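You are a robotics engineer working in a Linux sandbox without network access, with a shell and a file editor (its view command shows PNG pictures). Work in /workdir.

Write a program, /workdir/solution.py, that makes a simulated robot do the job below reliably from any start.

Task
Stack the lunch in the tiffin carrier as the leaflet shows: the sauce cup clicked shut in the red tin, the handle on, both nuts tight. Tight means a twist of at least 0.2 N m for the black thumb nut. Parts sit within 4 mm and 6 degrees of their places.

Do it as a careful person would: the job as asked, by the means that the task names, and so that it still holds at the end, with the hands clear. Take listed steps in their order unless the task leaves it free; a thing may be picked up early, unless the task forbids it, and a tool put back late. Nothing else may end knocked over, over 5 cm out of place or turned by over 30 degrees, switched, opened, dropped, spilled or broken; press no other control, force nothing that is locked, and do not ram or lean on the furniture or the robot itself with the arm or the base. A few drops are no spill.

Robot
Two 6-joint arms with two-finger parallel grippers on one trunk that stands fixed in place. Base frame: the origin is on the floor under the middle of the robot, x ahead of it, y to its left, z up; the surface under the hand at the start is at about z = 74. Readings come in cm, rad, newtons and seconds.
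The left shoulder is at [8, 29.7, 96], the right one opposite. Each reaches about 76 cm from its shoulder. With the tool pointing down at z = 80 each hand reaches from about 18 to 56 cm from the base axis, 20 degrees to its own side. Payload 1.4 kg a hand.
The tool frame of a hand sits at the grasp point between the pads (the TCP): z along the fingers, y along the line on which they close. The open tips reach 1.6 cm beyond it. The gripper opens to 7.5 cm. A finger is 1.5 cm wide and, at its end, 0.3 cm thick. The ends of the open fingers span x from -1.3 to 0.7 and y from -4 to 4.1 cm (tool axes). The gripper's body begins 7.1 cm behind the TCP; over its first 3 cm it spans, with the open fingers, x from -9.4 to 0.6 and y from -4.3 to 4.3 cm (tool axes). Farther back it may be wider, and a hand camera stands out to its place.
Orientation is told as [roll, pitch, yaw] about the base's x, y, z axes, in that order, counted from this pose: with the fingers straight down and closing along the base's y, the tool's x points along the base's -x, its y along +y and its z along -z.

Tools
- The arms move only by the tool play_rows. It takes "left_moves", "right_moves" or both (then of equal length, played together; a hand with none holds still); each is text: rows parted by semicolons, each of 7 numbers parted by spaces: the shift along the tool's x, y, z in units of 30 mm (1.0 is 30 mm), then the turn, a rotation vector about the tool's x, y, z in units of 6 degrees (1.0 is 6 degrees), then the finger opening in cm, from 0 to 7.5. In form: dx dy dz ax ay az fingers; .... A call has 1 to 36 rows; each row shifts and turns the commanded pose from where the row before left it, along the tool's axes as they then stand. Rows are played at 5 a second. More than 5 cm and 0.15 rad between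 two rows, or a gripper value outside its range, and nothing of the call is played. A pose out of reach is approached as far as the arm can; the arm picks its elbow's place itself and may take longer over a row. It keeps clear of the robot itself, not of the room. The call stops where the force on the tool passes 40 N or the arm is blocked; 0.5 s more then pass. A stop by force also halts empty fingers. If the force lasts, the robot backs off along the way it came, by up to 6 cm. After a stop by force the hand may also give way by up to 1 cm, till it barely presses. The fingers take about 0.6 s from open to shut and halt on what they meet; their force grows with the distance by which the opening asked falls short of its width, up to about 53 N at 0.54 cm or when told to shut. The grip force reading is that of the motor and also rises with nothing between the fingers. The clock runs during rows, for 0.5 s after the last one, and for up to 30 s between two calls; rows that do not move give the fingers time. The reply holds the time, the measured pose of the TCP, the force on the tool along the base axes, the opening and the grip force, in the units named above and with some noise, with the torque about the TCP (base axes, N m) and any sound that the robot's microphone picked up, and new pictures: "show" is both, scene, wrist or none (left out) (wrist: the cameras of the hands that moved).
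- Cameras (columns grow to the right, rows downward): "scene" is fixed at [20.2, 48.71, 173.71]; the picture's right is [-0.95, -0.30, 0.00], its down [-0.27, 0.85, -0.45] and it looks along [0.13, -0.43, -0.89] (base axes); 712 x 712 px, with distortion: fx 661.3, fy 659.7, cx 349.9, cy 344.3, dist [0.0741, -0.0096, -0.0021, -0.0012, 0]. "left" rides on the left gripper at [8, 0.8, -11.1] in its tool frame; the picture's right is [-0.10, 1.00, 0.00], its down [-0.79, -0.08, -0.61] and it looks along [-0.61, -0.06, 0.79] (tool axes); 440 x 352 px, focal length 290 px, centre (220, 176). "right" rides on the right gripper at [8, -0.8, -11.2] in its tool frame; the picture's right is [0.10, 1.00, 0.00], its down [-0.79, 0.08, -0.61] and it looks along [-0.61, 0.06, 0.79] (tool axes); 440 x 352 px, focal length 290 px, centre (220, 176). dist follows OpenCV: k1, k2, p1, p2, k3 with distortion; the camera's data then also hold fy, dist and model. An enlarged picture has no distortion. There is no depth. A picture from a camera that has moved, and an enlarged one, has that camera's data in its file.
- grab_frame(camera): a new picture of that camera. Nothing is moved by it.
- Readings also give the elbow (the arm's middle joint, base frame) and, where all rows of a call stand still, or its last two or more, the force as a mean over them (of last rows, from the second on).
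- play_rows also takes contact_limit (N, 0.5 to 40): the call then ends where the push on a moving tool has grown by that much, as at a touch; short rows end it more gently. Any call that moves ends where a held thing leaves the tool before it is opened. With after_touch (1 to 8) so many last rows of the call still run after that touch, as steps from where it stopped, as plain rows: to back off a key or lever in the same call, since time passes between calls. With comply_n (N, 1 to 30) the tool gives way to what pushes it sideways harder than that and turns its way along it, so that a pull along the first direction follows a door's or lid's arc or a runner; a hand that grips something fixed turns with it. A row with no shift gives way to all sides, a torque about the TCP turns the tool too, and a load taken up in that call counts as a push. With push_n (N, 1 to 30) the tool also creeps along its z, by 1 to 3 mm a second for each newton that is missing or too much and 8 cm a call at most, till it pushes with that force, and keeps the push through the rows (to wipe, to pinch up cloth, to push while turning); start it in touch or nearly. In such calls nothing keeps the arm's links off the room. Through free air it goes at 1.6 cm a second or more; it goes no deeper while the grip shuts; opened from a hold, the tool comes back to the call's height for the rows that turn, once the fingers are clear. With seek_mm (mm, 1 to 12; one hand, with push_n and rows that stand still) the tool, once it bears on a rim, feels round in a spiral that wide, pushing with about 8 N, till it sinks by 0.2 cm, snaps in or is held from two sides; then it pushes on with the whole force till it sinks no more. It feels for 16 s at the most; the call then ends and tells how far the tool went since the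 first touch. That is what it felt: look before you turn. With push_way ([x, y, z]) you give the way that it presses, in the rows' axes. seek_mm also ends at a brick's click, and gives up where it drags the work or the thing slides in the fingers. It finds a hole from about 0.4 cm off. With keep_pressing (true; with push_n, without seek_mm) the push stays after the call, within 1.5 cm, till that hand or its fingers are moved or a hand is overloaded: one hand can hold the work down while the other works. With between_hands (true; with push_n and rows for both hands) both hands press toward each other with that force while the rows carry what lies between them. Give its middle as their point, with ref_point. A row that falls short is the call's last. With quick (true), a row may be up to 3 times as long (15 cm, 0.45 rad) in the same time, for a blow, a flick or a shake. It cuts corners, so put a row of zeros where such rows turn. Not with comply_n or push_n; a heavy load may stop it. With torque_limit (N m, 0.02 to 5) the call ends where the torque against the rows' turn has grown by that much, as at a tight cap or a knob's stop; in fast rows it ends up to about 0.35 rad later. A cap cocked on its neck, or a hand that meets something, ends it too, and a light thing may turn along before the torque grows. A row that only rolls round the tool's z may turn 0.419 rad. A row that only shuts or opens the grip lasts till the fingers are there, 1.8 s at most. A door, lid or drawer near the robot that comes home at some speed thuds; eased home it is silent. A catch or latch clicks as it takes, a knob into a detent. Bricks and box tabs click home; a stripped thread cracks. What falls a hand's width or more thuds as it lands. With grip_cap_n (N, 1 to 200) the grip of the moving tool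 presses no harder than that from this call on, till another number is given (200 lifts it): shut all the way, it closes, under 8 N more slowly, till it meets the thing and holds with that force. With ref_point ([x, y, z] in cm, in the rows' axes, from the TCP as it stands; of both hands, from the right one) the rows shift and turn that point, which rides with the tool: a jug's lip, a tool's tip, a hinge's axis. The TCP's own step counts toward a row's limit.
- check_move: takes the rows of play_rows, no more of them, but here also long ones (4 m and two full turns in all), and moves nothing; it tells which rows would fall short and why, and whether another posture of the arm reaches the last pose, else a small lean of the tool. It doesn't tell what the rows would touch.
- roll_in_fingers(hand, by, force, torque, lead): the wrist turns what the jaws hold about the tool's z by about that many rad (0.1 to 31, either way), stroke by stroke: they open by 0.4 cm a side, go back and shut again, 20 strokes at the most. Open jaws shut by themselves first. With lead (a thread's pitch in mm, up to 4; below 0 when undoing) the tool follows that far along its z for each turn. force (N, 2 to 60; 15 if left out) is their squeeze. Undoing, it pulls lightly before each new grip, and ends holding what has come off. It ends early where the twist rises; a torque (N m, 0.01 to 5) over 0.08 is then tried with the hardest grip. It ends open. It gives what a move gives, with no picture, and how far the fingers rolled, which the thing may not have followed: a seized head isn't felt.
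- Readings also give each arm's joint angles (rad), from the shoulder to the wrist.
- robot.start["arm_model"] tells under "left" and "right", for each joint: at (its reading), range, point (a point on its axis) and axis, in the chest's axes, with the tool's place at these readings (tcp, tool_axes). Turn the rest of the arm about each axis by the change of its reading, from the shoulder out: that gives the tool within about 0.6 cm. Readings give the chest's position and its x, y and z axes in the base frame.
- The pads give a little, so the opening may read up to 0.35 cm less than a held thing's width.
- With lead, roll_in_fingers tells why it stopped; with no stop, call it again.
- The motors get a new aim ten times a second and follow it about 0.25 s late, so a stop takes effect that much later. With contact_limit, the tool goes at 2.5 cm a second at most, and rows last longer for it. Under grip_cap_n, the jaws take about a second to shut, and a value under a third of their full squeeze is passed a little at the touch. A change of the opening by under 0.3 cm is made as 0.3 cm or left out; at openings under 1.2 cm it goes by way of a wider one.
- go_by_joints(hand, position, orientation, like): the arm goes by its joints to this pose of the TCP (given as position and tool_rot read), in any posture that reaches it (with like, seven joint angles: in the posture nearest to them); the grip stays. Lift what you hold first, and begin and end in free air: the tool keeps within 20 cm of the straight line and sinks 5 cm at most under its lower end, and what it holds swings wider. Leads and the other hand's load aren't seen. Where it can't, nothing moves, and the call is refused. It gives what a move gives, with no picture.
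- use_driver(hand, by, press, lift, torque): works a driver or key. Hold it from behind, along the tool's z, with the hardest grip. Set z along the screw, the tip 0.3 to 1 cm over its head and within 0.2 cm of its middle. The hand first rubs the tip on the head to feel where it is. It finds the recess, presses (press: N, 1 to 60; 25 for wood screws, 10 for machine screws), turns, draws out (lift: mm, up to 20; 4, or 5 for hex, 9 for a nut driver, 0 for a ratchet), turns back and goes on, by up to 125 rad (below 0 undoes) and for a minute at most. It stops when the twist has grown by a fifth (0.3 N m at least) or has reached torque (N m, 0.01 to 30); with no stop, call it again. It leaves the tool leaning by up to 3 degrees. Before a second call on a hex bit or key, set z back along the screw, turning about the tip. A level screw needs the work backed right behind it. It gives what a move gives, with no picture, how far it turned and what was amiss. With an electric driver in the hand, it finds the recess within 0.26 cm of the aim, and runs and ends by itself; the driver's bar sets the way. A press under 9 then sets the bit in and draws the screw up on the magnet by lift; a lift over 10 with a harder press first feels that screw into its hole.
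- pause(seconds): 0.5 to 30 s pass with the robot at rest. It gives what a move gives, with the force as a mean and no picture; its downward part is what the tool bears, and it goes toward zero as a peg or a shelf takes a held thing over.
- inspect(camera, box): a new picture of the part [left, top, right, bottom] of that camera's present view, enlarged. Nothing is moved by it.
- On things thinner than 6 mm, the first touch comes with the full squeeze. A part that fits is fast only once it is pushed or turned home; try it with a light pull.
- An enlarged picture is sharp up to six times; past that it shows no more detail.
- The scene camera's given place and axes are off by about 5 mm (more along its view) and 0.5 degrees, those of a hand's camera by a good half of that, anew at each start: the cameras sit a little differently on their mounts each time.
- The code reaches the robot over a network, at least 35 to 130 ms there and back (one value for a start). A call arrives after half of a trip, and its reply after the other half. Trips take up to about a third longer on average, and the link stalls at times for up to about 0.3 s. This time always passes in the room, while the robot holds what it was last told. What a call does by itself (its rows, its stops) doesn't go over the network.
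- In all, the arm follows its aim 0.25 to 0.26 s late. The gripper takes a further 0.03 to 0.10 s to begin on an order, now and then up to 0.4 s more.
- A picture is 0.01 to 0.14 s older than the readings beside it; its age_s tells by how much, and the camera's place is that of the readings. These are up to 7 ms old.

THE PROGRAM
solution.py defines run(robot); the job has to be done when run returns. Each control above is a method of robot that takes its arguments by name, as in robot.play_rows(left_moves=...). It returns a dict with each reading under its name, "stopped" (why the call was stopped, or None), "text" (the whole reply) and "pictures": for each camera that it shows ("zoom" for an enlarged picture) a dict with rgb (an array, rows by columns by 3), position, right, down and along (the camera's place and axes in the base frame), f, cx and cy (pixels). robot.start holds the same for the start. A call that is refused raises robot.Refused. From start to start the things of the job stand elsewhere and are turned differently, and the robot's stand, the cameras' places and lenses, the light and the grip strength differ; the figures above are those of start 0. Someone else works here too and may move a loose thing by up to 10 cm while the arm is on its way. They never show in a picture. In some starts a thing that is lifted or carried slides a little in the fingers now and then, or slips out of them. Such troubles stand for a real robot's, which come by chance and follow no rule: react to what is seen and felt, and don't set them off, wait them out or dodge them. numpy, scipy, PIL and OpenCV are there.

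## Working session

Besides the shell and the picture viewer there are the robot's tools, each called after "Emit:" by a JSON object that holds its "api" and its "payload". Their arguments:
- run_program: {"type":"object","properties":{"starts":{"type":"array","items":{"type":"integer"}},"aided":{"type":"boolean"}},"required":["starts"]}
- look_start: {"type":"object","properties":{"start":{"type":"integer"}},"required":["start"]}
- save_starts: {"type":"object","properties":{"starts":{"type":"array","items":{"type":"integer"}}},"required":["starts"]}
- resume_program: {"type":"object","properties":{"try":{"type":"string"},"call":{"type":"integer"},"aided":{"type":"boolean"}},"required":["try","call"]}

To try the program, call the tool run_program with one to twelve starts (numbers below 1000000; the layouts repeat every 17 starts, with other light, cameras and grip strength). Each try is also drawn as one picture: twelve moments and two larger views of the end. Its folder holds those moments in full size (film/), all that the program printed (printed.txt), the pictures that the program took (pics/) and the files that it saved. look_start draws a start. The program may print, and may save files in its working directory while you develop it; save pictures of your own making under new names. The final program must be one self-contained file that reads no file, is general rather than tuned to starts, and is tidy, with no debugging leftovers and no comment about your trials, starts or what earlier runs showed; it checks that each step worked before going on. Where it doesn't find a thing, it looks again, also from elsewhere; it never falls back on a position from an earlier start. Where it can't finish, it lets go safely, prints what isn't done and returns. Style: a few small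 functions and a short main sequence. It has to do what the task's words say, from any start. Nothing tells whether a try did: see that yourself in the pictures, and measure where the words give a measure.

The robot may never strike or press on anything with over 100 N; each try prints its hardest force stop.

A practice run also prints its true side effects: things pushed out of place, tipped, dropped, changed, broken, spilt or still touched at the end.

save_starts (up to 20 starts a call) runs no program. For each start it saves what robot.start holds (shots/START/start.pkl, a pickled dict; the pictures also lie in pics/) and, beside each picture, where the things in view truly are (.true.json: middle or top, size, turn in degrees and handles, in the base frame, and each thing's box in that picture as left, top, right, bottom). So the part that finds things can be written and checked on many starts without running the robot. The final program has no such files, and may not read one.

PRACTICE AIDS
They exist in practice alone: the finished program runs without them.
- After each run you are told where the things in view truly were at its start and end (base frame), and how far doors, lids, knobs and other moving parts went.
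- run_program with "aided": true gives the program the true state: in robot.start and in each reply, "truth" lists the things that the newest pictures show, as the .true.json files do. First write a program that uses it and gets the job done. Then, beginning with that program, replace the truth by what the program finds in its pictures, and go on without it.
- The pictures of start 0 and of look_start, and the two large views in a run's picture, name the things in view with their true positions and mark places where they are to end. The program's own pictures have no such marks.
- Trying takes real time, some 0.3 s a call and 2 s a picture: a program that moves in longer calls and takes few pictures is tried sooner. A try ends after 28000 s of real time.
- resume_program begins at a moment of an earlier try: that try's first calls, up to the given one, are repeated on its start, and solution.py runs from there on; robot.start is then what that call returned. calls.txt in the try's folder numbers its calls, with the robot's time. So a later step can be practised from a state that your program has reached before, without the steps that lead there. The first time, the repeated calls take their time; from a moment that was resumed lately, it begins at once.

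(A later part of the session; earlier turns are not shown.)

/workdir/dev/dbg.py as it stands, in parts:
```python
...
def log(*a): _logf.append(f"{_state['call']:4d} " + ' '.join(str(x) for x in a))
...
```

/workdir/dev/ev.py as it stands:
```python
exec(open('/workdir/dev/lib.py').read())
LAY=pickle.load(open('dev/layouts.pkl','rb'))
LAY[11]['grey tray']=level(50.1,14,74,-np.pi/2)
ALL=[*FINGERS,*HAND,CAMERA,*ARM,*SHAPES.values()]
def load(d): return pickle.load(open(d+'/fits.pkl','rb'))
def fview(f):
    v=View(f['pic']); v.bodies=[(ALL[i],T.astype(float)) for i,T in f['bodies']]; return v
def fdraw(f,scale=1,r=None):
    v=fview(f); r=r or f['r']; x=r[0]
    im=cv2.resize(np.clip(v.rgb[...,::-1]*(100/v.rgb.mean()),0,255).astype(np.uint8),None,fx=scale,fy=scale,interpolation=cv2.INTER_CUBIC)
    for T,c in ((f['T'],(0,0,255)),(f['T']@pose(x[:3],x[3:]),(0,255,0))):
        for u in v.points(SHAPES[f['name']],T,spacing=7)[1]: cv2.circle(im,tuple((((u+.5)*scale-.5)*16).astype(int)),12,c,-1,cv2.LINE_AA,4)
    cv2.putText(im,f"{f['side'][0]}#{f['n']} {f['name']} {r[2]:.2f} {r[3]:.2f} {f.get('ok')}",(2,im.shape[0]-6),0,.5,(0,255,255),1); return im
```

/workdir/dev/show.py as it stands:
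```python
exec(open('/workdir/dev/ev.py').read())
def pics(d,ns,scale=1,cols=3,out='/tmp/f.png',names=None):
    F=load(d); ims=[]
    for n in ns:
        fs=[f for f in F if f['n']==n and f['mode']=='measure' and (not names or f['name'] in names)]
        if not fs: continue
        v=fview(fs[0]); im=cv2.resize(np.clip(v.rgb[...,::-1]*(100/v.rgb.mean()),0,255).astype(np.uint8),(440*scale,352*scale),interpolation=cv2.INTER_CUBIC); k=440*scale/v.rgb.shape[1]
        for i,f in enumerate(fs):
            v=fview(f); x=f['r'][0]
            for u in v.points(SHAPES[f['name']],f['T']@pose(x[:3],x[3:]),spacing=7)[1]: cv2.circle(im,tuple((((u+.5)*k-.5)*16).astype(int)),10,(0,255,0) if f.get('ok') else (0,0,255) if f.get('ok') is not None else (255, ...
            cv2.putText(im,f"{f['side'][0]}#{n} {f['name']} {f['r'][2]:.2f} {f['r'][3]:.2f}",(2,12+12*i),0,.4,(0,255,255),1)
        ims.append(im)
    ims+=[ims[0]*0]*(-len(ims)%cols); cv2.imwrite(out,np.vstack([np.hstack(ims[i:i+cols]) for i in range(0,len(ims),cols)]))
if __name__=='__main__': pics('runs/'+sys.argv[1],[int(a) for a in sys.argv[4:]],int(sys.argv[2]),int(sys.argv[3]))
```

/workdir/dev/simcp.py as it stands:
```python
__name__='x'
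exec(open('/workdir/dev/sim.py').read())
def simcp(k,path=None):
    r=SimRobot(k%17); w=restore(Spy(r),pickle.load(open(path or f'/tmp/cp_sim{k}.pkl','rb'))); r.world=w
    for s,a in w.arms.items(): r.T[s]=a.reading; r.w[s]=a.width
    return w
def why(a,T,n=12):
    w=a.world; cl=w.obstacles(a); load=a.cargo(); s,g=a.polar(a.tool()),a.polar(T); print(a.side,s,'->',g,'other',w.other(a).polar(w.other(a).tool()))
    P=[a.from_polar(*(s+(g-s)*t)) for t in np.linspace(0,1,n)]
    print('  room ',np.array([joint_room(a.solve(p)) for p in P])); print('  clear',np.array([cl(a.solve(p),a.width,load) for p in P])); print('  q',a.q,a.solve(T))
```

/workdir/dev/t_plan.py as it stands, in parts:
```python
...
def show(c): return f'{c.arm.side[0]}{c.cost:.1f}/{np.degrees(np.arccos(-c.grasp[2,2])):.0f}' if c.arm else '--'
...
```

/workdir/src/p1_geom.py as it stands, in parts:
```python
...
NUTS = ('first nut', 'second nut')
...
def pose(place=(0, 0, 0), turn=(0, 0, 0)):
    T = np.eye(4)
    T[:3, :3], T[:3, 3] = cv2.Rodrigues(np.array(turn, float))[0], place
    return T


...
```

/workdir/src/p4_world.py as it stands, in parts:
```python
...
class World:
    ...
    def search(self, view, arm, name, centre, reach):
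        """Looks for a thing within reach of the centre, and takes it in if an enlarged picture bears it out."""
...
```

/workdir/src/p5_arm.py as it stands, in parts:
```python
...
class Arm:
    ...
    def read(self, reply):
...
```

View /tmp/f.png

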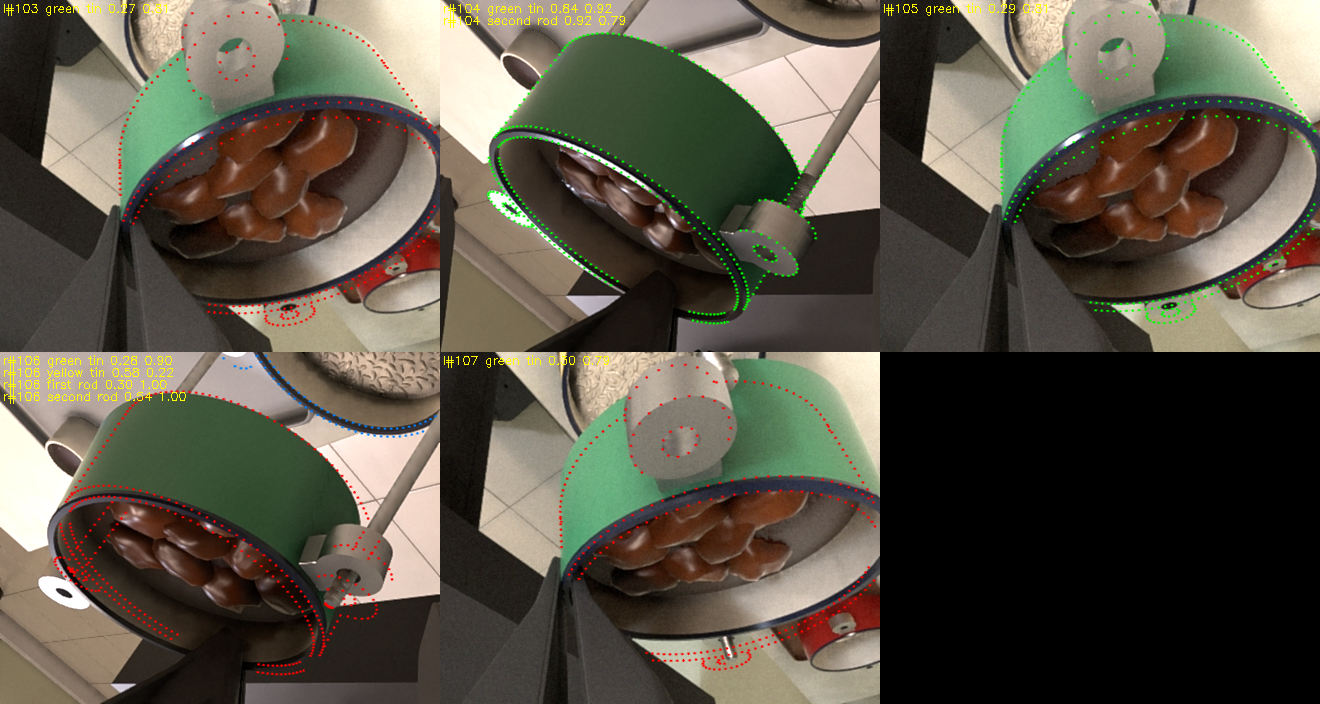

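```bash
cd /workdir && awk '/> fetch red/{f=1} f' runs/013_start59/log.txt | head -36 | cut -c1-150; echo ......; awk '/> fetch green/{f=1} f' runs/013_start61/log.txt | grep -v " move " | head -70 | cut -c1-150
```

```text
 209 > fetch red tin
 213   carry_to_seat red tin [ 35.45 -45.64  74.39]/83 -> Carry(0.9 right tilt 0)
 213 > take right red tin [ 3.02 -4.43  4.95]/30
 216    move r by [ 0.11 -0.15  0.04] err [-0.04  0.02 -0.1 ] [0.2 0.3 0.2] F [-5.2, 1.5, -0.4] w 1.78
 217     see r#89 red tin True hits 0.88 share 0.85 x [-0.03 -0.03  0.09] [0.1 0.  0.2]
 218    move r by [ 0.06 -0.04 -2.4 ] err [-0.03 -0.06  0.05] [ 0.3 -0.1 -0.2] F [-0.3, 0.3, 1.7] w 1.78
 219     see r#90 red tin True hits 0.86 share 0.84 x [-0.01 -0.04  0.01] [ 0.1 -0.   0. ]
 220    move r by [ 0.07  0.04 -1.55] err [-0.08 -0.05  0.05] [-0.1 -0.3 -0.1] F [0.2, 0.3, 2.1] w 1.78
 221    move r by [ 0.08  0.05 -0.05] err [ 0.01 -0.01 -0.01] [-0.2  0.2 -0.1] F [-1.2, 0.3, 0.5] w 1.78
 222 > lift right red tin 4
 223    move r by [0. 0. 4.] err [ 0.15  0.01 -0.27] [0.1 0.1 0. ] F [1.0, 0.0, -4.7] w 0.38
 224     see r#91 red tin True hits 0.93 share 0.69 x [ 0.04 -0.06  0.04] [ 0.3 -0.3  0.9]
 226 > post_watcher right red tin
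 229     see l#92 frame True hits 0.74 share 0.52 x [-0.08 -0.06 -0.1 ] [-0.1 -0.2  0.3]
 229     see l#92 green tin True hits 0.89 share 0.89 x [0.03 0.02 0.08] [-0.  -0.3 -0.3]
 229     see l#92 yellow tin True hits 0.92 share 0.26 x [-0.05  0.02  0.03] [0.  0.  0.1]
 229     see l#92 first rod True hits 0.97 share 1.00 x [ 1.06 -0.17  0.96] [0. 0. 0.]
 229     see l#92 second rod False hits 0.49 share 1.00 x [-15.74   1.45  -8.51] [-0.  -0.1  0. ]
 230     see l#93 frame True hits 0.91 share 0.24 x [-0.   -0.   -0.01] [-0.  -0.1  0. ]
 230     see l#93 green tin True hits 0.99 share 0.35 x [ 0.   -0.    0.03] [-0.1 -0.  -0. ]
 230     see l#93 first rod True hits 0.98 share 1.00 x [ 0.92 -0.15  0.86] [ 0. -0.  0.]
 231 > line_up right red tin 17.000
 232    move r by [-0.17  0.81 -0.94] err [-0.17 -0.5   0.21] [-1.3  1.   0.2] F [-0.9, -1.3, 13.1] w 0.35
 233    move r by [ 0.17  0.5  -0.21] err [ 0.12 -0.12 -0.03] [-0.3  0.8  0.5] F [-1.0, -1.5, 10.5] w 0.35
 234    move r by [-0.12  0.12  0.03] err [ 0.1  -0.13 -0.02] [0.3 0.2 0.7] F [0.0, -0.3, 8.0] w 0.35
 235    move r by [-0.1   0.13  0.02] err [ 0.12 -0.04 -0.02] [-0.1  0.2  0.4] F [-0.1, -4.7, 6.4] w 0.35
 236     see l#94 green tin True hits 0.83 share 0.33 x [-0.01  0.01  0.01] [-0.1 -0.  -0. ]
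 236     see l#94 red tin False hits 0.17 share 0.91 x [-0.12 -0.02 -0.27] [ 0.7 -1.5 -0.6]
 236     see l#94 first rod True hits 0.98 share 1.00 x [ 1.09 -0.16  1.02] [ 0. -0.  0.]
 237     see r#95 red tin False hits 0.23 share 0.70 x [-0.17 -0.32  0.28] [ 0.7 -2.8 -1.3]
 237   observe right red tin -> (False,True)
 237 > post_watcher right red tin
 239     see l#96 green tin True hits 0.93 share 0.35 x [ 0.04 -0.2   0.03] [-0.1  0.1  0. ]
 239     see l#96 red tin False hits 0.16 share 0.74 x [ 0.38  0.76 -0.34] [ 0.3 -0.4  1.3]
 239     see l#96 first rod True hits 0.96 share 1.00 x [ 0.08 -0.11  0.14] [-0.1  0.   0. ]
 240     see r#97 red tin False hits 0.21 share 0.74 x [-0.03 -0.18  0.15] [-0.6 -4.5 -3.1]
......
 167 > fetch green tin
 171   carry_to_seat green tin [49.76 19.53 74.37]/84 -> Carry(1.2 left tilt 0)
 171 > take left green tin [1.77 5.06 4.95]/-15
 176     see l#75 green tin True hits 0.90 share 0.81 x [ 0.18 -0.14  0.09] [-0.2 -0.2  0.1]
 179     see l#76 green tin True hits 0.90 share 0.85 x [-0.06 -0.   -0.03] [ 0.  -0.2 -0.1]
 183 > lift left green tin 4
 185     see l#77 green tin True hits 0.89 share 0.73 x [-0.18 -0.01  0.03] [-0.4 -0.2 -3.2]
 186 > post_watcher left green tin
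 189     see r#78 frame True hits 0.84 share 0.70 x [0.43 0.4  0.16] [ 0.2 -0.2  0.3]
 189     see r#78 yellow tin True hits 0.88 share 0.93 x [-0.08  0.02 -0.04] [ 0.  -0.   0.1]
 189     see r#78 first rod True hits 1.00 share 1.00 x [ 2.43  0.21 -1.45] [-0.1  0.1 -0. ]
 189     see r#78 second rod True hits 0.94 share 1.00 x [ 0.49  0.05 -0.33] [-0.   0.2  0. ]
 190     see r#79 frame True hits 0.95 share 0.32 x [ 0.03 -0.01 -0.04] [ 0.   0.1 -0. ]
 190     see r#79 first rod True hits 0.96 share 1.00 x [ 0.93  0.07 -0.54] [-0.   0.1 -0. ]
 190     see r#79 second rod True hits 0.98 share 1.00 x [ 0.01 -0.   -0.  ] [-0.1  0.   0. ]
 191 > line_up left green tin 17.000
 196     see r#80 green tin False hits 0.25 share 0.93 x [-0.23 -0.29 -0.29] [ 0.4 -1.8 -0.2]
 197     see l#81 green tin False hits 0.28 share 0.79 x [-0.06  0.12  0.11] [-0.8 -2.4  2.6]
 197   observe left green tin -> (False,False)
 197 > post_watcher left green tin
 200     see r#82 green tin False hits 0.28 share 0.86 x [-0.23  0.06 -0.53] [1.  0.4 0.1]
 201     see l#83 green tin False hits 0.30 share 0.80 x [ 0.23  0.02 -0.08] [-1.3 -5.4  2.1]
 201   observe left green tin -> (False,False)
 201   miss green tin [32.65  1.79 91.03]/74 -> (2.253,1.344)
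 206     see r#84 frame False hits 0.42 share 0.16 x [-0.15  0.15 -0.23] [0.1 0.2 0.1]
 206     see r#84 green tin False hits 0.33 share 0.86 x [-0.41 -0.11 -0.6 ] [ 1.2  2.  -3. ]
 206     see r#84 second rod True hits 0.95 share 1.00 x [ 1.18 -0.57 -1.16] [0.2 0.4 0.1]
 207     see l#85 green tin False hits 0.28 share 0.80 x [0.05 0.2  0.08] [-0.5 -3.5  2.5]
 207   observe left green tin -> (False,True)
 207 > post_watcher left green tin
 209     see r#86 frame True hits 0.67 share 0.18 x [-0.06  0.49  0.01] [0.1 0.  0.3]
 209     see r#86 green tin False hits 0.34 share 0.92 x [-0.08 -0.39 -0.4 ] [-1.1  3.5  1.7]
 209     see r#86 second rod True hits 0.97 share 1.00 x [-0.03  0.05  0.01] [-0.1 -0.   0. ]
 210     see l#87 green tin False hits 0.36 share 0.77 x [ 0.63 -0.35  0.01] [-2.5 -8.   5.1]
 210   observe left green tin -> (False,True)
 210   miss green tin [32.38  1.65 91.03]/74 -> (0.196,0.077)
 215     see r#88 frame True hits 0.70 share 0.17 x [ 0.   -0.   -0.01] [-0.1 -0.   0. ]
 215     see r#88 green tin False hits 0.36 share 0.92 x [ 0.21 -0.48 -0.42] [-0.7  3.7  2. ]
 215     see r#88 second rod True hits 0.98 share 1.00 x [ 0.03  0.05 -0.03] [-0.  0.  0.]
 216     see l#89 green tin False hits 0.30 share 0.78 x [0.2  0.   0.12] [ 0.5 -4.6  4.8]
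 216   observe left green tin -> (False,True)
 216 > post_watcher left green tin
 218     see r#90 frame False hits 0.44 share 0.16 x [ 0.08 -0.02  0.02] [-0.1 -0.  -0.1]
 218     see r#90 green tin True hits 0.88 share 0.70 x [ 1.15 -0.58  0.19] [ -3.8 -15.1   5.1]
 218     see r#90 second rod True hits 0.97 share 0.65 x [ 1.06 -0.55 -0.62] [-0.   0.   0.1]
 219     see l#91 green tin True hits 0.83 share 0.79 x [ 0.46  0.16 -0.33] [-0.   0.1  0.2]
 219   observe left green tin -> (True,True)
 219   miss green tin [32.3   1.77 91.03]/74 -> (1.406,1.966)
 224     see r#92 frame False hits 0.44 share 0.17 x [ 0.01 -0.   -0.1 ] [-0.   0.  -0.1]
 224     see r#92 green tin True hits 0.93 share 0.91 x [-0.09  0.07 -0.27] [-0.  -0.3 -0.2]
 224     see r#92 second rod True hits 0.99 share 1.00 x [ 1.29 -0.7  -0.75] [ 0.1 -0.  -0. ]
 225     see l#93 green tin False hits 0.33 share 0.81 x [-0.01  0.01 -0.02] [-0.   0.1 -0. ]
 225   observe left green tin -> (True,True)
 225   doubt 0.100
 225   miss green tin [32.31  1.8  91.04]/74 -> (0.072,0.107)
 225 > line_up left green tin 16.100
 228     see r#94 green tin True hits 0.95 share 0.90 x [-0.01 -0.    0.01] [-0.2 -0.2 -0. ]
 228     see r#94 second rod True hits 0.94 share 0.80 x [ 0.47 -0.26 -0.28] [ 0.1 -0.1 -0. ]
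 229     see l#95 green tin False hits 0.34 share 0.81 x [-0.01  0.01 -0.02] [-0.  0. -0.]
 229   observe left green tin -> (True,True)
 229   doubt 0.093
 229 > post_watcher left green tin
 232     see r#96 green tin True hits 0.86 share 0.91 x [ 0.18 -0.17  0.01] [ 0.  -0.3  0.1]
 232     see r#96 second rod True hits 0.95 share 0.77 x [-0.1   0.3  -0.01] [0.2 0.1 0.1]
 233     see l#97 green tin False hits 0.28 share 0.81 x [ 0.    0.01 -0.02] [-0.   0.1 -0. ]
 233   observe left green tin -> (True,True)
 233   miss green tin [32.15  1.66 90.16]/74 -> (0.408,0.198)
 238     see r#98 green tin True hits 0.85 share 0.92 x [ 0.06 -0.05  0.06] [-0.  -0.   0.1]
 238     see r#98 second rod True hits 0.92 share 0.79 x [ 0.3   0.36 -0.24] [-0. -0.  0.]
 239     see l#99 green tin False hits 0.29 share 0.80 x [0.05 0.01 0.02] [-0.1  0.   0. ]
```

```bash
cd /workdir && sed -n '224,234p' runs/013_start59/calls.txt | cut -c1-260; ls runs/013_start59/film runs/013_start61/film; ls runs/013_start59/pics | head -5; awk '/> fetch green/{f=1} f' runs/013_start61/log.txt | grep -A6 "line_up left green tin 17" | cut -c1-150; python3 - <<'E'
exec(open('/workdir/dev/show.py').read().split("if __name__")[0])
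pics('runs/013_start59',[91,92,93,94,95,96],1,3)
E
```

```text
224 421.3 s inspect
225 430.7 s play_rows
226 434.1 s play_rows
227 447.3 s play_rows
228 452.1 s play_rows
229 452.1 s inspect
230 452.5 s inspect
231 455.9 s play_rows
232 456.9 s play_rows
233 457.9 s play_rows
234 458.9 s play_rows
runs/013_start59/film:
00_0s.png
01_28s.png
02_59s.png
03_92s.png
04_125s.png
05_154s.png
06_199s.png
07_254s.png
08_326s.png
09_447s.png
10_561s.png
11_668s.png

runs/013_start61/film:
00_0s.png
01_25s.png
02_47s.png
03_70s.png
04_95s.png
05_122s.png
06_161s.png
07_187s.png
08_237s.png
09_297s.png
10_369s.png
11_450s.png
000_left.json
000_left.png
000_right.json
000_right.png
000_scene.json
 191 > line_up left green tin 17.000
 192    move l by [-0.02 -1.26 -1.27] err [0.18 0.66 0.28] [-0.4  2.5 -0.2] F [-2.5, -0.3, 11.6] w 0.38
 193    move l by [-0.18 -0.66 -0.28] err [0.23 0.22 0.23] [-0.   1.  -0.5] F [-6.7, 4.3, 9.7] w 0.38
 194    move l by [-0.23 -0.22 -0.23] err [0.14 0.11 0.03] [-0.3  0.3 -0.1] F [-1.4, -1.7, 9.7] w 0.38
 195    move l by [-0.14 -0.11 -0.03] err [-0.5  -1.85 -0.74] [ 0.2 -5.6  1.4] F [-0.9, 4.8, -4.1] w 0.38
 196     see r#80 green tin False hits 0.25 share 0.93 x [-0.23 -0.29 -0.29] [ 0.4 -1.8 -0.2]
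 197     see l#81 green tin False hits 0.28 share 0.79 x [-0.06  0.12  0.11] [-0.8 -2.4  2.6]
```

View /tmp/f.png

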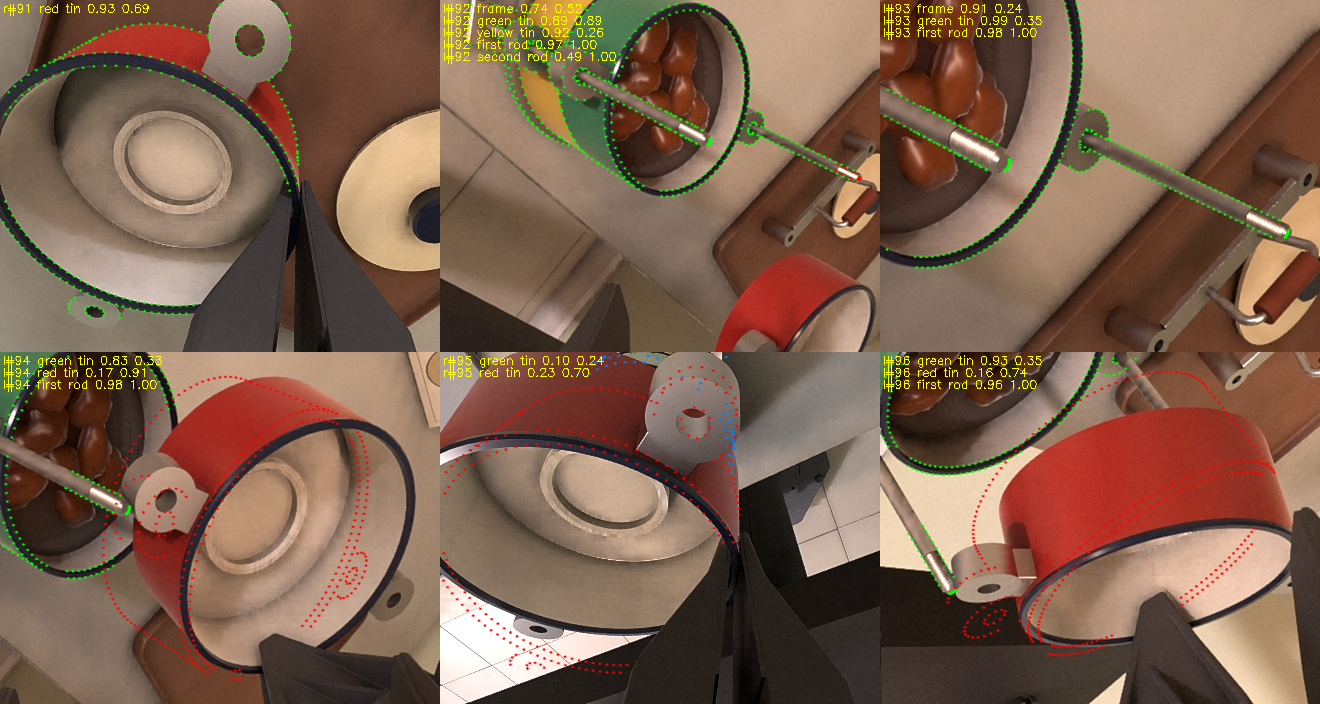

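```bash
cd /workdir && python3 - <<'E'
import re,glob
for f in sorted(glob.glob('runs/013*/log.txt')):
    L=open(f).read().split('\n'); out=[]; name=None; k=0
    for l in L:
        m=re.search(r'> (lift|line_up) (left|right) (.*) [\d.]+$',l)
        if m and (m[1]=='lift' or m[3]!=name or k<2): k=1 if m[1]=='lift' else 2; name=m[3]; want=True; continue
        if name and want and f' {name} ' in l and ' see ' in l:
            v=[float(x) for x in re.findall(r'-?\d+\.\d*',l.split(' x ')[1])]; d=sum(x*x for x in v[:3])**.5; a=sum(x*x for x in v[3:])**.5
            out.append(f"{name[:3] if k==1 else ''}{'!' if 'False' in l else ''}({d:.2f},{a:.0f})"); want=False
    print(f[14:16],' '.join(out))
E
grep -c "post_watcher" runs/013*/log.txt | tr '\n' ' '; grep -h "!!" runs/013*/log.txt | cut -c6-140 | sort | uniq -c
```

```text
51 yel(0.24,2) (0.78,1) gre(0.24,1) (0.38,2) red(0.27,2) (0.26,1) cup(0.16,0) (0.37,2) cap(0.13,1) (0.10,1) lid(0.07,0) (0.14,0) han(0.35,1) (0.41,1) fir(0.45,0)
52 yel(0.21,1) (0.20,0) gre(0.19,2) (0.66,8) red(0.17,2) (0.20,0) cup(0.12,0) (0.43,1) cap(0.12,1) (0.21,1) lid(0.12,0) (0.22,0) han(0.33,0) (0.27,2) fir(0.31,0) (0.25,0)
53 yel(0.21,1) (0.28,1) gre(0.33,0) (0.47,4)
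54 yel(0.13,1) !(0.53,5) gre(0.18,1) (0.15,0) red(0.24,1) (0.18,0) cup(0.45,0) (0.38,2) cap(0.15,0) (0.13,1) lid(0.07,0) (0.15,0) (0.29,0) fir(0.30,0) fir(0.17,0) (0.30,1)
55 yel(0.12,1) (0.50,1) gre(0.18,0) (0.31,0) red(0.20,0) (0.18,0) cup(0.25,0) (0.86,1) cap(0.10,1) (0.20,2) lid(0.28,2) (0.11,2) han(0.08,1) (0.20,1) fir(0.41,0) (0.32,1)
56 yel(0.10,1) (0.56,1)
58 yel(0.22,2) (0.47,0)
59 yel(0.44,4) (0.38,1) gre(0.50,0) (0.22,6) red(0.08,1) !(0.30,2)
60 yel(0.34,1) (0.42,1) gre(0.30,3) (0.69,2) red(0.24,2) (0.20,0) cup(0.05,1) (0.40,1) cap(0.09,1) (0.29,1) lid(0.18,0) (0.09,0) (0.45,3) fir(0.33,0) fir(0.32,0) (0.28,1)
61 yel(0.11,1) (0.39,0) gre(0.18,3) !(0.47,2)
66 yel(0.14,1) (0.61,1) gre(0.07,1) (0.24,1) red(0.03,1) (0.16,0) cup(0.31,0) (0.39,2) cap(0.17,1) (0.30,1) lid(0.05,0) (0.18,0) han(0.28,1) (0.52,0) fir(0.37,2)
67 
runs/013_start51/log.txt:10 runs/013_start52/log.txt:17 runs/013_start53/log.txt:4 runs/013_start54/log.txt:13 runs/013_start55/log.txt:12 runs/013_start56/log.txt:2 runs/013_start58/log.txt:2 runs/013_start59/log.txt:15 runs/013_start60/log.txt:13 runs/013_start61/log.txt:6 runs/013_start66/log.txt:11 runs/013_start67/log.txt:0       6   !! play_rows None ['heard: snap']
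      1   !! play_rows stopped in row 4 (left hand): the force on the tool passed its limit at 48 N (the readings are from after the stop); the
      1   !! play_rows stopped in row 7 (right hand): the held thing left the tool; the commanded pose is now the measured one []
```

```bash
cd /workdir && for k in 51 52 54 55 60 66; do echo "== $k"; awk '/> seat_part|CHECKPOINT nuts/{print} /False hits/&&!/rod/' runs/013_start$k/log.txt | grep -B1 False | grep -v "^--" | cut -c1-110; done | head -90
```

```text
== 51
 346 > seat_part cap
 385     see l#142 cap False hits 0.42 share 0.72 x [-0.06 -0.03  0.01] [-0. -0.  0.]
 396     see r#145 cup False hits 0.58 share 0.29 x [-0.27 -0.25 -0.27] [-0.1  0.1 -0. ]
 397     see l#146 cup False hits 0.42 share 0.34 x [ 0.02 -0.03  0.04] [-0. -0. -0.]
 402     see r#147 cup False hits 0.60 share 0.34 x [-0.13 -0.14 -0.16] [-0.1  0.1 -0. ]
 409     see l#150 cup False hits 0.43 share 0.42 x [-0.02 -0.05  0.1 ] [ 0.  0. -0.]
 417     see l#152 cup False hits 0.40 share 0.26 x [ 0.02  0.04 -0.05] [ 0. -0.  0.]
 549 CHECKPOINT nuts
 571     see r#196 handle False hits 0.10 share 0.94 x [-0.02 -0.14 -0.06] [-0.1  0.  -0.7]
 571     see r#196 lid False hits 0.07 share 0.73 x [ 0. -0.  0.] [-0. -0. -0.]
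== 52
 150 > seat_part green tin
 186     see r#74 green tin False hits 0.33 share 0.91 x [ 0.05  0.02 -0.08] [ 0. -0. -0.]
 187     see l#75 green tin False hits 0.27 share 0.67 x [0.01 0.   0.  ] [-0.  0.  0.]
 221 > seat_part red tin
 266     see r#102 red tin False hits 0.59 share 0.69 x [ 0.04 -0.04 -0.05] [ 0.  0. -0.]
 288     see r#112 red tin False hits 0.50 share 0.69 x [ 0.01 -0.   -0.08] [ 0.  0. -0.]
 322 > seat_part cup
 355     see r#132 cup False hits 0.16 share 0.69 x [ 0.21 -0.11 -0.25] [ 0.  -0.1 -0.3]
 356     see l#133 cup False hits 0.09 share 0.58 x [-0.   -0.06  0.04] [0. 0. 0.]
 412 > seat_part cap
 468     see l#170 cup False hits 0.53 share 0.26 x [-0.02 -0.01 -0.04] [-0. -0.  0.]
 542 > seat_part handle
 598     see r#208 lid False hits 0.46 share 0.62 x [-0.03  0.02 -0.12] [-0.   0.1 -0. ]
 598 CHECKPOINT nuts
 623     see r#214 green tin False hits 0.55 share 0.31 x [-0.01 -0.02 -0.  ] [ 0.1 -0.   0. ]
 624     see l#215 lid False hits 0.41 share 0.31 x [-0.06 -0.05  0.02] [-0.2  0.1  0. ]
 628     see l#217 lid False hits 0.49 share 0.32 x [-0.05 -0.05 -0.03] [-0.3  0.1  0. ]
 632     see l#219 lid False hits 0.49 share 0.31 x [-0.03 -0.01 -0.  ] [-0.1  0.1 -0. ]
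 635     see l#221 lid False hits 0.40 share 0.29 x [-0.04  0.01 -0.02] [-0.1  0.1 -0. ]
== 54
  73 > seat_part yellow tin
  98     see l#47 yellow tin False hits 0.39 share 0.92 x [-0.46 -0.21  0.17] [ 0.1  4.5 -0.3]
  99     see r#48 yellow tin False hits 0.29 share 0.74 x [0.03 0.05 0.19] [ 0.5  5.5 -0.9]
 343 > seat_part cap
 406     see l#147 cup False hits 0.53 share 0.27 x [ 0.37  0.01 -0.24] [-0. -0.  0.]
 427 > seat_part lid
 461     see l#158 red tin False hits 0.59 share 0.93 x [-0.01 -0.04  0.02] [ 0.  -0.1  0. ]
 465     see l#160 red tin False hits 0.54 share 0.93 x [-0.01 -0.05  0.02] [ 0.1 -0.1  0. ]
 471     see l#162 red tin False hits 0.36 share 0.54 x [-0.02 -0.02  0.  ] [ 0.1 -0.1 -0. ]
== 55
 338 > seat_part cap
 409     see l#144 cup False hits 0.43 share 0.33 x [-0.02 -0.18  0.12] [-0.1 -0.  -0. ]
 471 > seat_part handle
 542     see r#184 handle False hits 0.60 share 0.66 x [-0.09  0.02  0.03] [-0.2  0.1 -0.4]
== 60
== 66
  36     see l#22 handle False hits 0.56 share 0.54 x [-4.13 -4.26 -5.13] [-4.4 -0.9  4.3]
  65     see r#43 cup False hits 0.45 share 0.56 x [0.   0.09 0.16] [ 0.2  0.2 -0.1]
 347 > seat_part cap
 399     see l#150 cup False hits 0.51 share 0.42 x [ 0.   -0.04  0.04] [-0. -0.  0.]
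 407     see l#152 cup False hits 0.35 share 0.27 x [-0.01  0.01  0.02] [0. 0. 0.]
 542 CHECKPOINT nuts
 561     see r#194 handle False hits 0.16 share 0.94 x [ 0.01  0.07 -0.05] [0.1 0.  0.3]
 561     see r#194 lid False hits 0.13 share 0.65 x [-0.16 -0.18 -0.06] [-0.   0.1 -0.1]
```

```bash
cd /workdir && awk '$1>=172 && $1<=196' runs/013_start52/log.txt | grep -v "rod\|frame\|yellow" | cut -c1-130; echo; awk '$1>=342 && $1<=364' runs/013_start52/log.txt | grep -v "rod\|frame\|yellow\|green" | cut -c1-130
```

```text
 172 > line_up left green tin 17.000
 173    move l by [-0.17 -0.11 -0.71] err [-0.01 -0.05  0.04] [ 0.3 -0.   0.1] F [1.9, -2.6, -1.5] w 0.38
 174    move l by [ 0.01  0.05 -0.04] err [-0.09  0.01 -0.12] [-0.  -0.3 -0. ] F [4.1, -3.8, -1.3] w 0.38
 175    move l by [ 0.09 -0.01  0.12] err [0.07 0.01 0.01] [ 0.2  0.1 -0. ] F [-3.0, 5.3, -5.3] w 0.38
 176    move l by [-0.07 -0.01 -0.01] err [0.03 0.02 0.01] [-0.1  0.   0.1] F [4.6, -4.3, -1.8] w 0.38
 177     see r#70 green tin True hits 0.90 share 0.78 x [ 0.65 -0.12 -0.01] [-1.8 -7.6 -0.1]
 178     see l#71 green tin True hits 0.88 share 0.67 x [ 0.13 -0.08  0.02] [-0.2 -0.   0.1]
 178   observe left green tin -> (True,True)
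 178   doubt 0.091
 178 > post_watcher left green tin
 180     see r#72 green tin True hits 0.93 share 0.91 x [ 0.09  0.07 -0.01] [ 0.  -0.   0.1]
 181     see l#73 green tin True hits 0.87 share 0.67 x [0.01 0.02 0.01] [-0.1  0.  -0. ]
 181   observe left green tin -> (True,True)
 181   miss green tin [34.21 -0.03 91.  ]/91 -> (0.306,0.927)
 182    move l by [ 0.04 -0.01 -0.07] err [-0.04  0.13  0.04] [-0.1  0.6 -0.3] F [4.2, -4.2, -1.6] w 0.35
 183    move l by [ 0.04 -0.13 -0.04] err [-0.01 -0.04 -0.04] [ 0.2 -0.4  0.1] F [3.6, -4.4, -1.8] w 0.35
 184    move l by [0.01 0.04 0.04] err [0.02 0.   0.08] [-0.   0.1 -0. ] F [-2.4, 2.1, -5.8] w 0.35
 185    move l by [-0.02 -0.   -0.08] err [-0.06  0.04 -0.04] [ 0.   0.1 -0. ] F [4.0, -4.2, -2.6] w 0.35
 186     see r#74 green tin False hits 0.33 share 0.91 x [ 0.05  0.02 -0.08] [ 0. -0. -0.]
 187     see l#75 green tin False hits 0.27 share 0.67 x [0.01 0.   0.  ] [-0.  0.  0.]
 187   observe left green tin -> (False,True)
 187 > post_watcher left green tin
 190     see r#76 green tin True hits 0.94 share 0.69 x [ 0.15  0.   -0.58] [0.5 0.  1. ]
 191     see l#77 green tin True hits 0.87 share 0.69 x [-0.02  0.04 -0.05] [-0.   0.2  0.2]
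 191   observe left green tin -> (True,True)
 191   miss green tin [34.16 -0.02 91.  ]/91 -> (0.270,0.610)
 192    move l by [ 0.08 -0.06  0.56] err [ 0.03  0.03 -0.11] [ 0.  -0.1  0.2] F [0.5, 1.2, -4.8] w 0.35
 193    move l by [-0.03 -0.03  0.11] err [ 0.04 -0.    0.12] [-0.1  0.1 -0.1] F [-3.1, 3.5, -6.3] w 0.35
 194    move l by [-0.04  0.   -0.12] err [0.01 0.01 0.08] [ 0.1 -0.  -0. ] F [0.6, -1.3, -1.4] w 0.35
 195    move l by [-0.01 -0.01 -0.08] err [0.   0.01 0.03] [ 0. -0. -0.] F [2.0, -1.5, -2.0] w 0.35
 196     see r#78 green tin True hits 0.93 share 0.69 x [ 0.06 -0.1   0.02] [-0.  -0.   0.1]

 342     see r#128 red tin True hits 0.91 share 0.95 x [ 0.09  0.01 -0.05] [0.  0.1 0.1]
 343     see r#129 red tin True hits 0.95 share 0.96 x [ 0.05 -0.    0.04] [0.  0.1 0. ]
 344 > line_up left cup 6.200
 345    move l by [ 0.08  0.09 -0.42] err [-0.11 -0.01 -0.1 ] [ 0.  -0.1  0.1] F [-1.0, 0.9, -0.6] w 3.85
 346    move l by [0.11 0.01 0.1 ] err [ 0.14 -0.09  0.2 ] [0.1 0.  0.2] F [-1.2, 2.8, -0.8] w 3.85
 347    move l by [-0.14  0.09 -0.2 ] err [-0.12  0.06 -0.15] [0.  0.1 0.1] F [4.9, -3.3, 0.1] w 3.85
 348    move l by [ 0.12 -0.06  0.15] err [0.14 0.01 0.11] [-0.1 -0.1 -0. ] F [-3.3, 3.2, -2.2] w 3.85
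 349     see r#130 red tin True hits 0.89 share 0.73 x [0.03 0.   0.03] [0.  0.1 0. ]
 349     see r#130 cup True hits 0.96 share 0.66 x [-0.05 -0.43  0.03] [1.3 0.2 0.1]
 350     see l#131 red tin True hits 0.78 share 0.49 x [-0.1  -0.04 -0.05] [-0.2  0.   0.1]
 350     see l#131 cup True hits 0.92 share 0.59 x [0.03 0.33 0.05] [-0.5 -0.1 -0. ]
 350   observe left cup -> (True,True)
 350   doubt 0.034
 350   miss cup [34.16 -0.09 89.99]/-178 -> (0.189,0.432)
 351    move l by [-0.18 -0.07 -0.42] err [-0.11 -0.04  0.11] [-0.1  0.1 -0. ] F [-1.2, 1.0, 0.8] w 3.88
 352    move l by [ 0.11  0.04 -0.11] err [ 0.01  0.06 -0.12] [ 0.1  0.2 -0.3] F [0.7, -0.5, 0.6] w 3.85
 353    move l by [-0.01 -0.06  0.12] err [ 0.    0.02 -0.07] [0.2 0.  0.3] F [0.7, -1.5, -0.8] w 3.85
 354    move l by [-0.   -0.02  0.07] err [ 0.02 -0.04  0.01] [-0.1 -0.1  0.2] F [2.8, -3.4, 0.3] w 3.85
 355     see r#132 red tin True hits 0.91 share 0.73 x [ 0.05 -0.    0.04] [ 0.   0.1 -0. ]
 355     see r#132 cup False hits 0.16 share 0.69 x [ 0.21 -0.11 -0.25] [ 0.  -0.1 -0.3]
 356     see l#133 red tin True hits 0.77 share 0.48 x [ 0.06 -0.03  0.06] [-0.  -0.1 -0. ]
 356     see l#133 cup False hits 0.09 share 0.58 x [-0.   -0.06  0.04] [0. 0. 0.]
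 356   observe left cup -> (False,True)
 356 > post_watcher left cup
 359     see r#134 red tin True hits 0.95 share 0.86 x [ 0.02 -0.02  0.01] [-0. -0. -0.]
 359     see r#134 cup True hits 0.90 share 0.49 x [-0.17 -0.   -0.34] [0.2 0.7 0. ]
 360     see l#135 red tin True hits 0.72 share 0.48 x [-0.03  0.03  0.01] [-0.  -0.   0.1]
 360     see l#135 cup True hits 0.91 share 0.62 x [-0.1   0.06 -0.14] [ 0.2 -0.4  0. ]
 360   observe left cup -> (True,True)
 360   miss cup [34.12 -0.13 89.98]/-178 -> (0.178,0.350)
 361    move l by [-0.16 -0.    0.34] err [-0.04 -0.    0.11] [-0.1 -0.2 -0.2] F [-2.6, 4.9, -1.4] w 3.85
 362    move l by [ 0.04  0.   -0.11] err [-0.06  0.04  0.01] [ 0.1  0.  -0.1] F [-3.1, 3.7, -2.3] w 3.85
 363    move l by [ 0.06 -0.04 -0.01] err [ 0.   -0.   -0.07] [0.2 0.2 0.1] F [-3.9, 3.5, -1.6] w 3.85
 364    move l by [-0.    0.    0.07] err [ 0.05  0.01 -0.05] [-0.2 -0.3 -0. ] F [5.2, -4.0, 0.0] w 3.85
```

```bash
cd /workdir && cat > /tmp/d.py <<'E'
exec(open('/workdir/dev/simcp.py').read())
for k in (51,52,53,54,55,56,58,59,60,61,66,67):
    w=simcp(k,f'runs/013_start{k}/cp_yellow.pkl'); L=LAY[k%17]
    d={n:min(np.linalg.norm((w.pose(n)-L[m])[:2,3]) for m in (NUTS if n in NUTS else [n])) for n in w.things if n in L and n!='frame'}
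    print(k,{n:round(float(v),1) for n,v in d.items() if v>1.1})
E
python3 /tmp/d.py; grep -h "> find frame" -A0 runs/013*/log.txt | wc -l; grep -h "> take .* frame" -A8 runs/013*/log.txt | grep "see . *#*.* frame" | cut -c1-100 | head -30
```

```text
51 {}
52 {}
53 {}
54 {}
55 {}
56 {}
58 {}
59 {}
60 {}
61 {}
66 {}
67 {}
23
  67     see r#43 frame True hits 0.84 share 0.91 x [ 0.18 -0.65  0.03] [-0.1 -0.1 -0.2]
  69     see r#44 frame True hits 0.77 share 0.84 x [-0.25 -0.07  0.01] [ 0.  -0.  -0.2]
  58     see r#38 frame True hits 0.94 share 0.35 x [-0.03 -0.04  0.16] [-0.1  0.2  0.7]
  46     see r#33 frame True hits 1.00 share 0.50 x [-0.09 -0.05  0.08] [ 0.  -0.  -0.4]
  48     see r#34 frame True hits 0.95 share 0.64 x [-0.12 -0.04  0.04] [ 0.1 -0.  -0.4]
  59     see r#39 frame True hits 0.95 share 0.57 x [-0.03  0.04  0.02] [0.2 0.1 0.1]
  61     see r#40 frame True hits 0.96 share 0.61 x [ 0.01 -0.01 -0.01] [ 0.1 -0.1 -0.4]
  48     see r#33 frame True hits 0.93 share 0.67 x [-0.31  0.02 -0.03] [ 0.   0.1 -0.4]
  51     see r#34 frame True hits 0.92 share 0.67 x [ 0.21 -0.01 -0.02] [ 0.  -0.1  0.4]
  52     see r#35 frame True hits 0.91 share 0.63 x [-0.25 -0.04  0.05] [0.1 0.1 0.1]
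  56     see r#36 frame True hits 0.94 share 0.61 x [0.05 0.14 0.08] [ 0.  -0.1 -0.3]
  78     see r#48 frame True hits 0.88 share 0.94 x [-0.23 -0.15  0.06] [-0.1  0.  -0.1]
  80     see r#49 frame True hits 0.85 share 0.84 x [-0.05  0.08 -0.03] [-0.  -0.1 -0. ]
  69     see r#46 frame True hits 0.99 share 0.30 x [-0.24 -0.14  0.14] [-0.1  0.2 -0.1]
  73     see r#47 frame True hits 0.95 share 0.46 x [-0.16 -0.04  0.06] [-0.1 -0.1 -0.2]
  39     see r#29 frame True hits 0.95 share 0.72 x [0.07 0.12 0.1 ] [-0.1 -0.1  0.1]
  42     see r#30 frame True hits 0.91 share 0.82 x [-0.1  -0.01 -0.01] [-0.   0.  -0.1]
  77     see l#49 frame True hits 0.90 share 0.80 x [-0.38 -0.44  0.54] [-0.4  0.6  0.6]
  79     see l#50 frame True hits 0.84 share 0.89 x [-0.15 -0.07  0.09] [-0.   0.1  0.1]
  71     see r#45 frame True hits 0.91 share 0.77 x [-0.07 -0.1   0.09] [-0.1 -0.1 -0.1]
  73     see r#46 frame True hits 0.93 share 0.71 x [ 0.02 -0.16  0.07] [-0.  -0.2 -0.3]
  61     see r#40 frame True hits 0.82 share 0.72 x [ 0.   -0.12  0.18] [-0.1 -0.1 -0. ]
  64     see r#41 frame True hits 0.79 share 0.81 x [ 0.   -0.1   0.02] [ 0.1 -0.1 -0.1]
```

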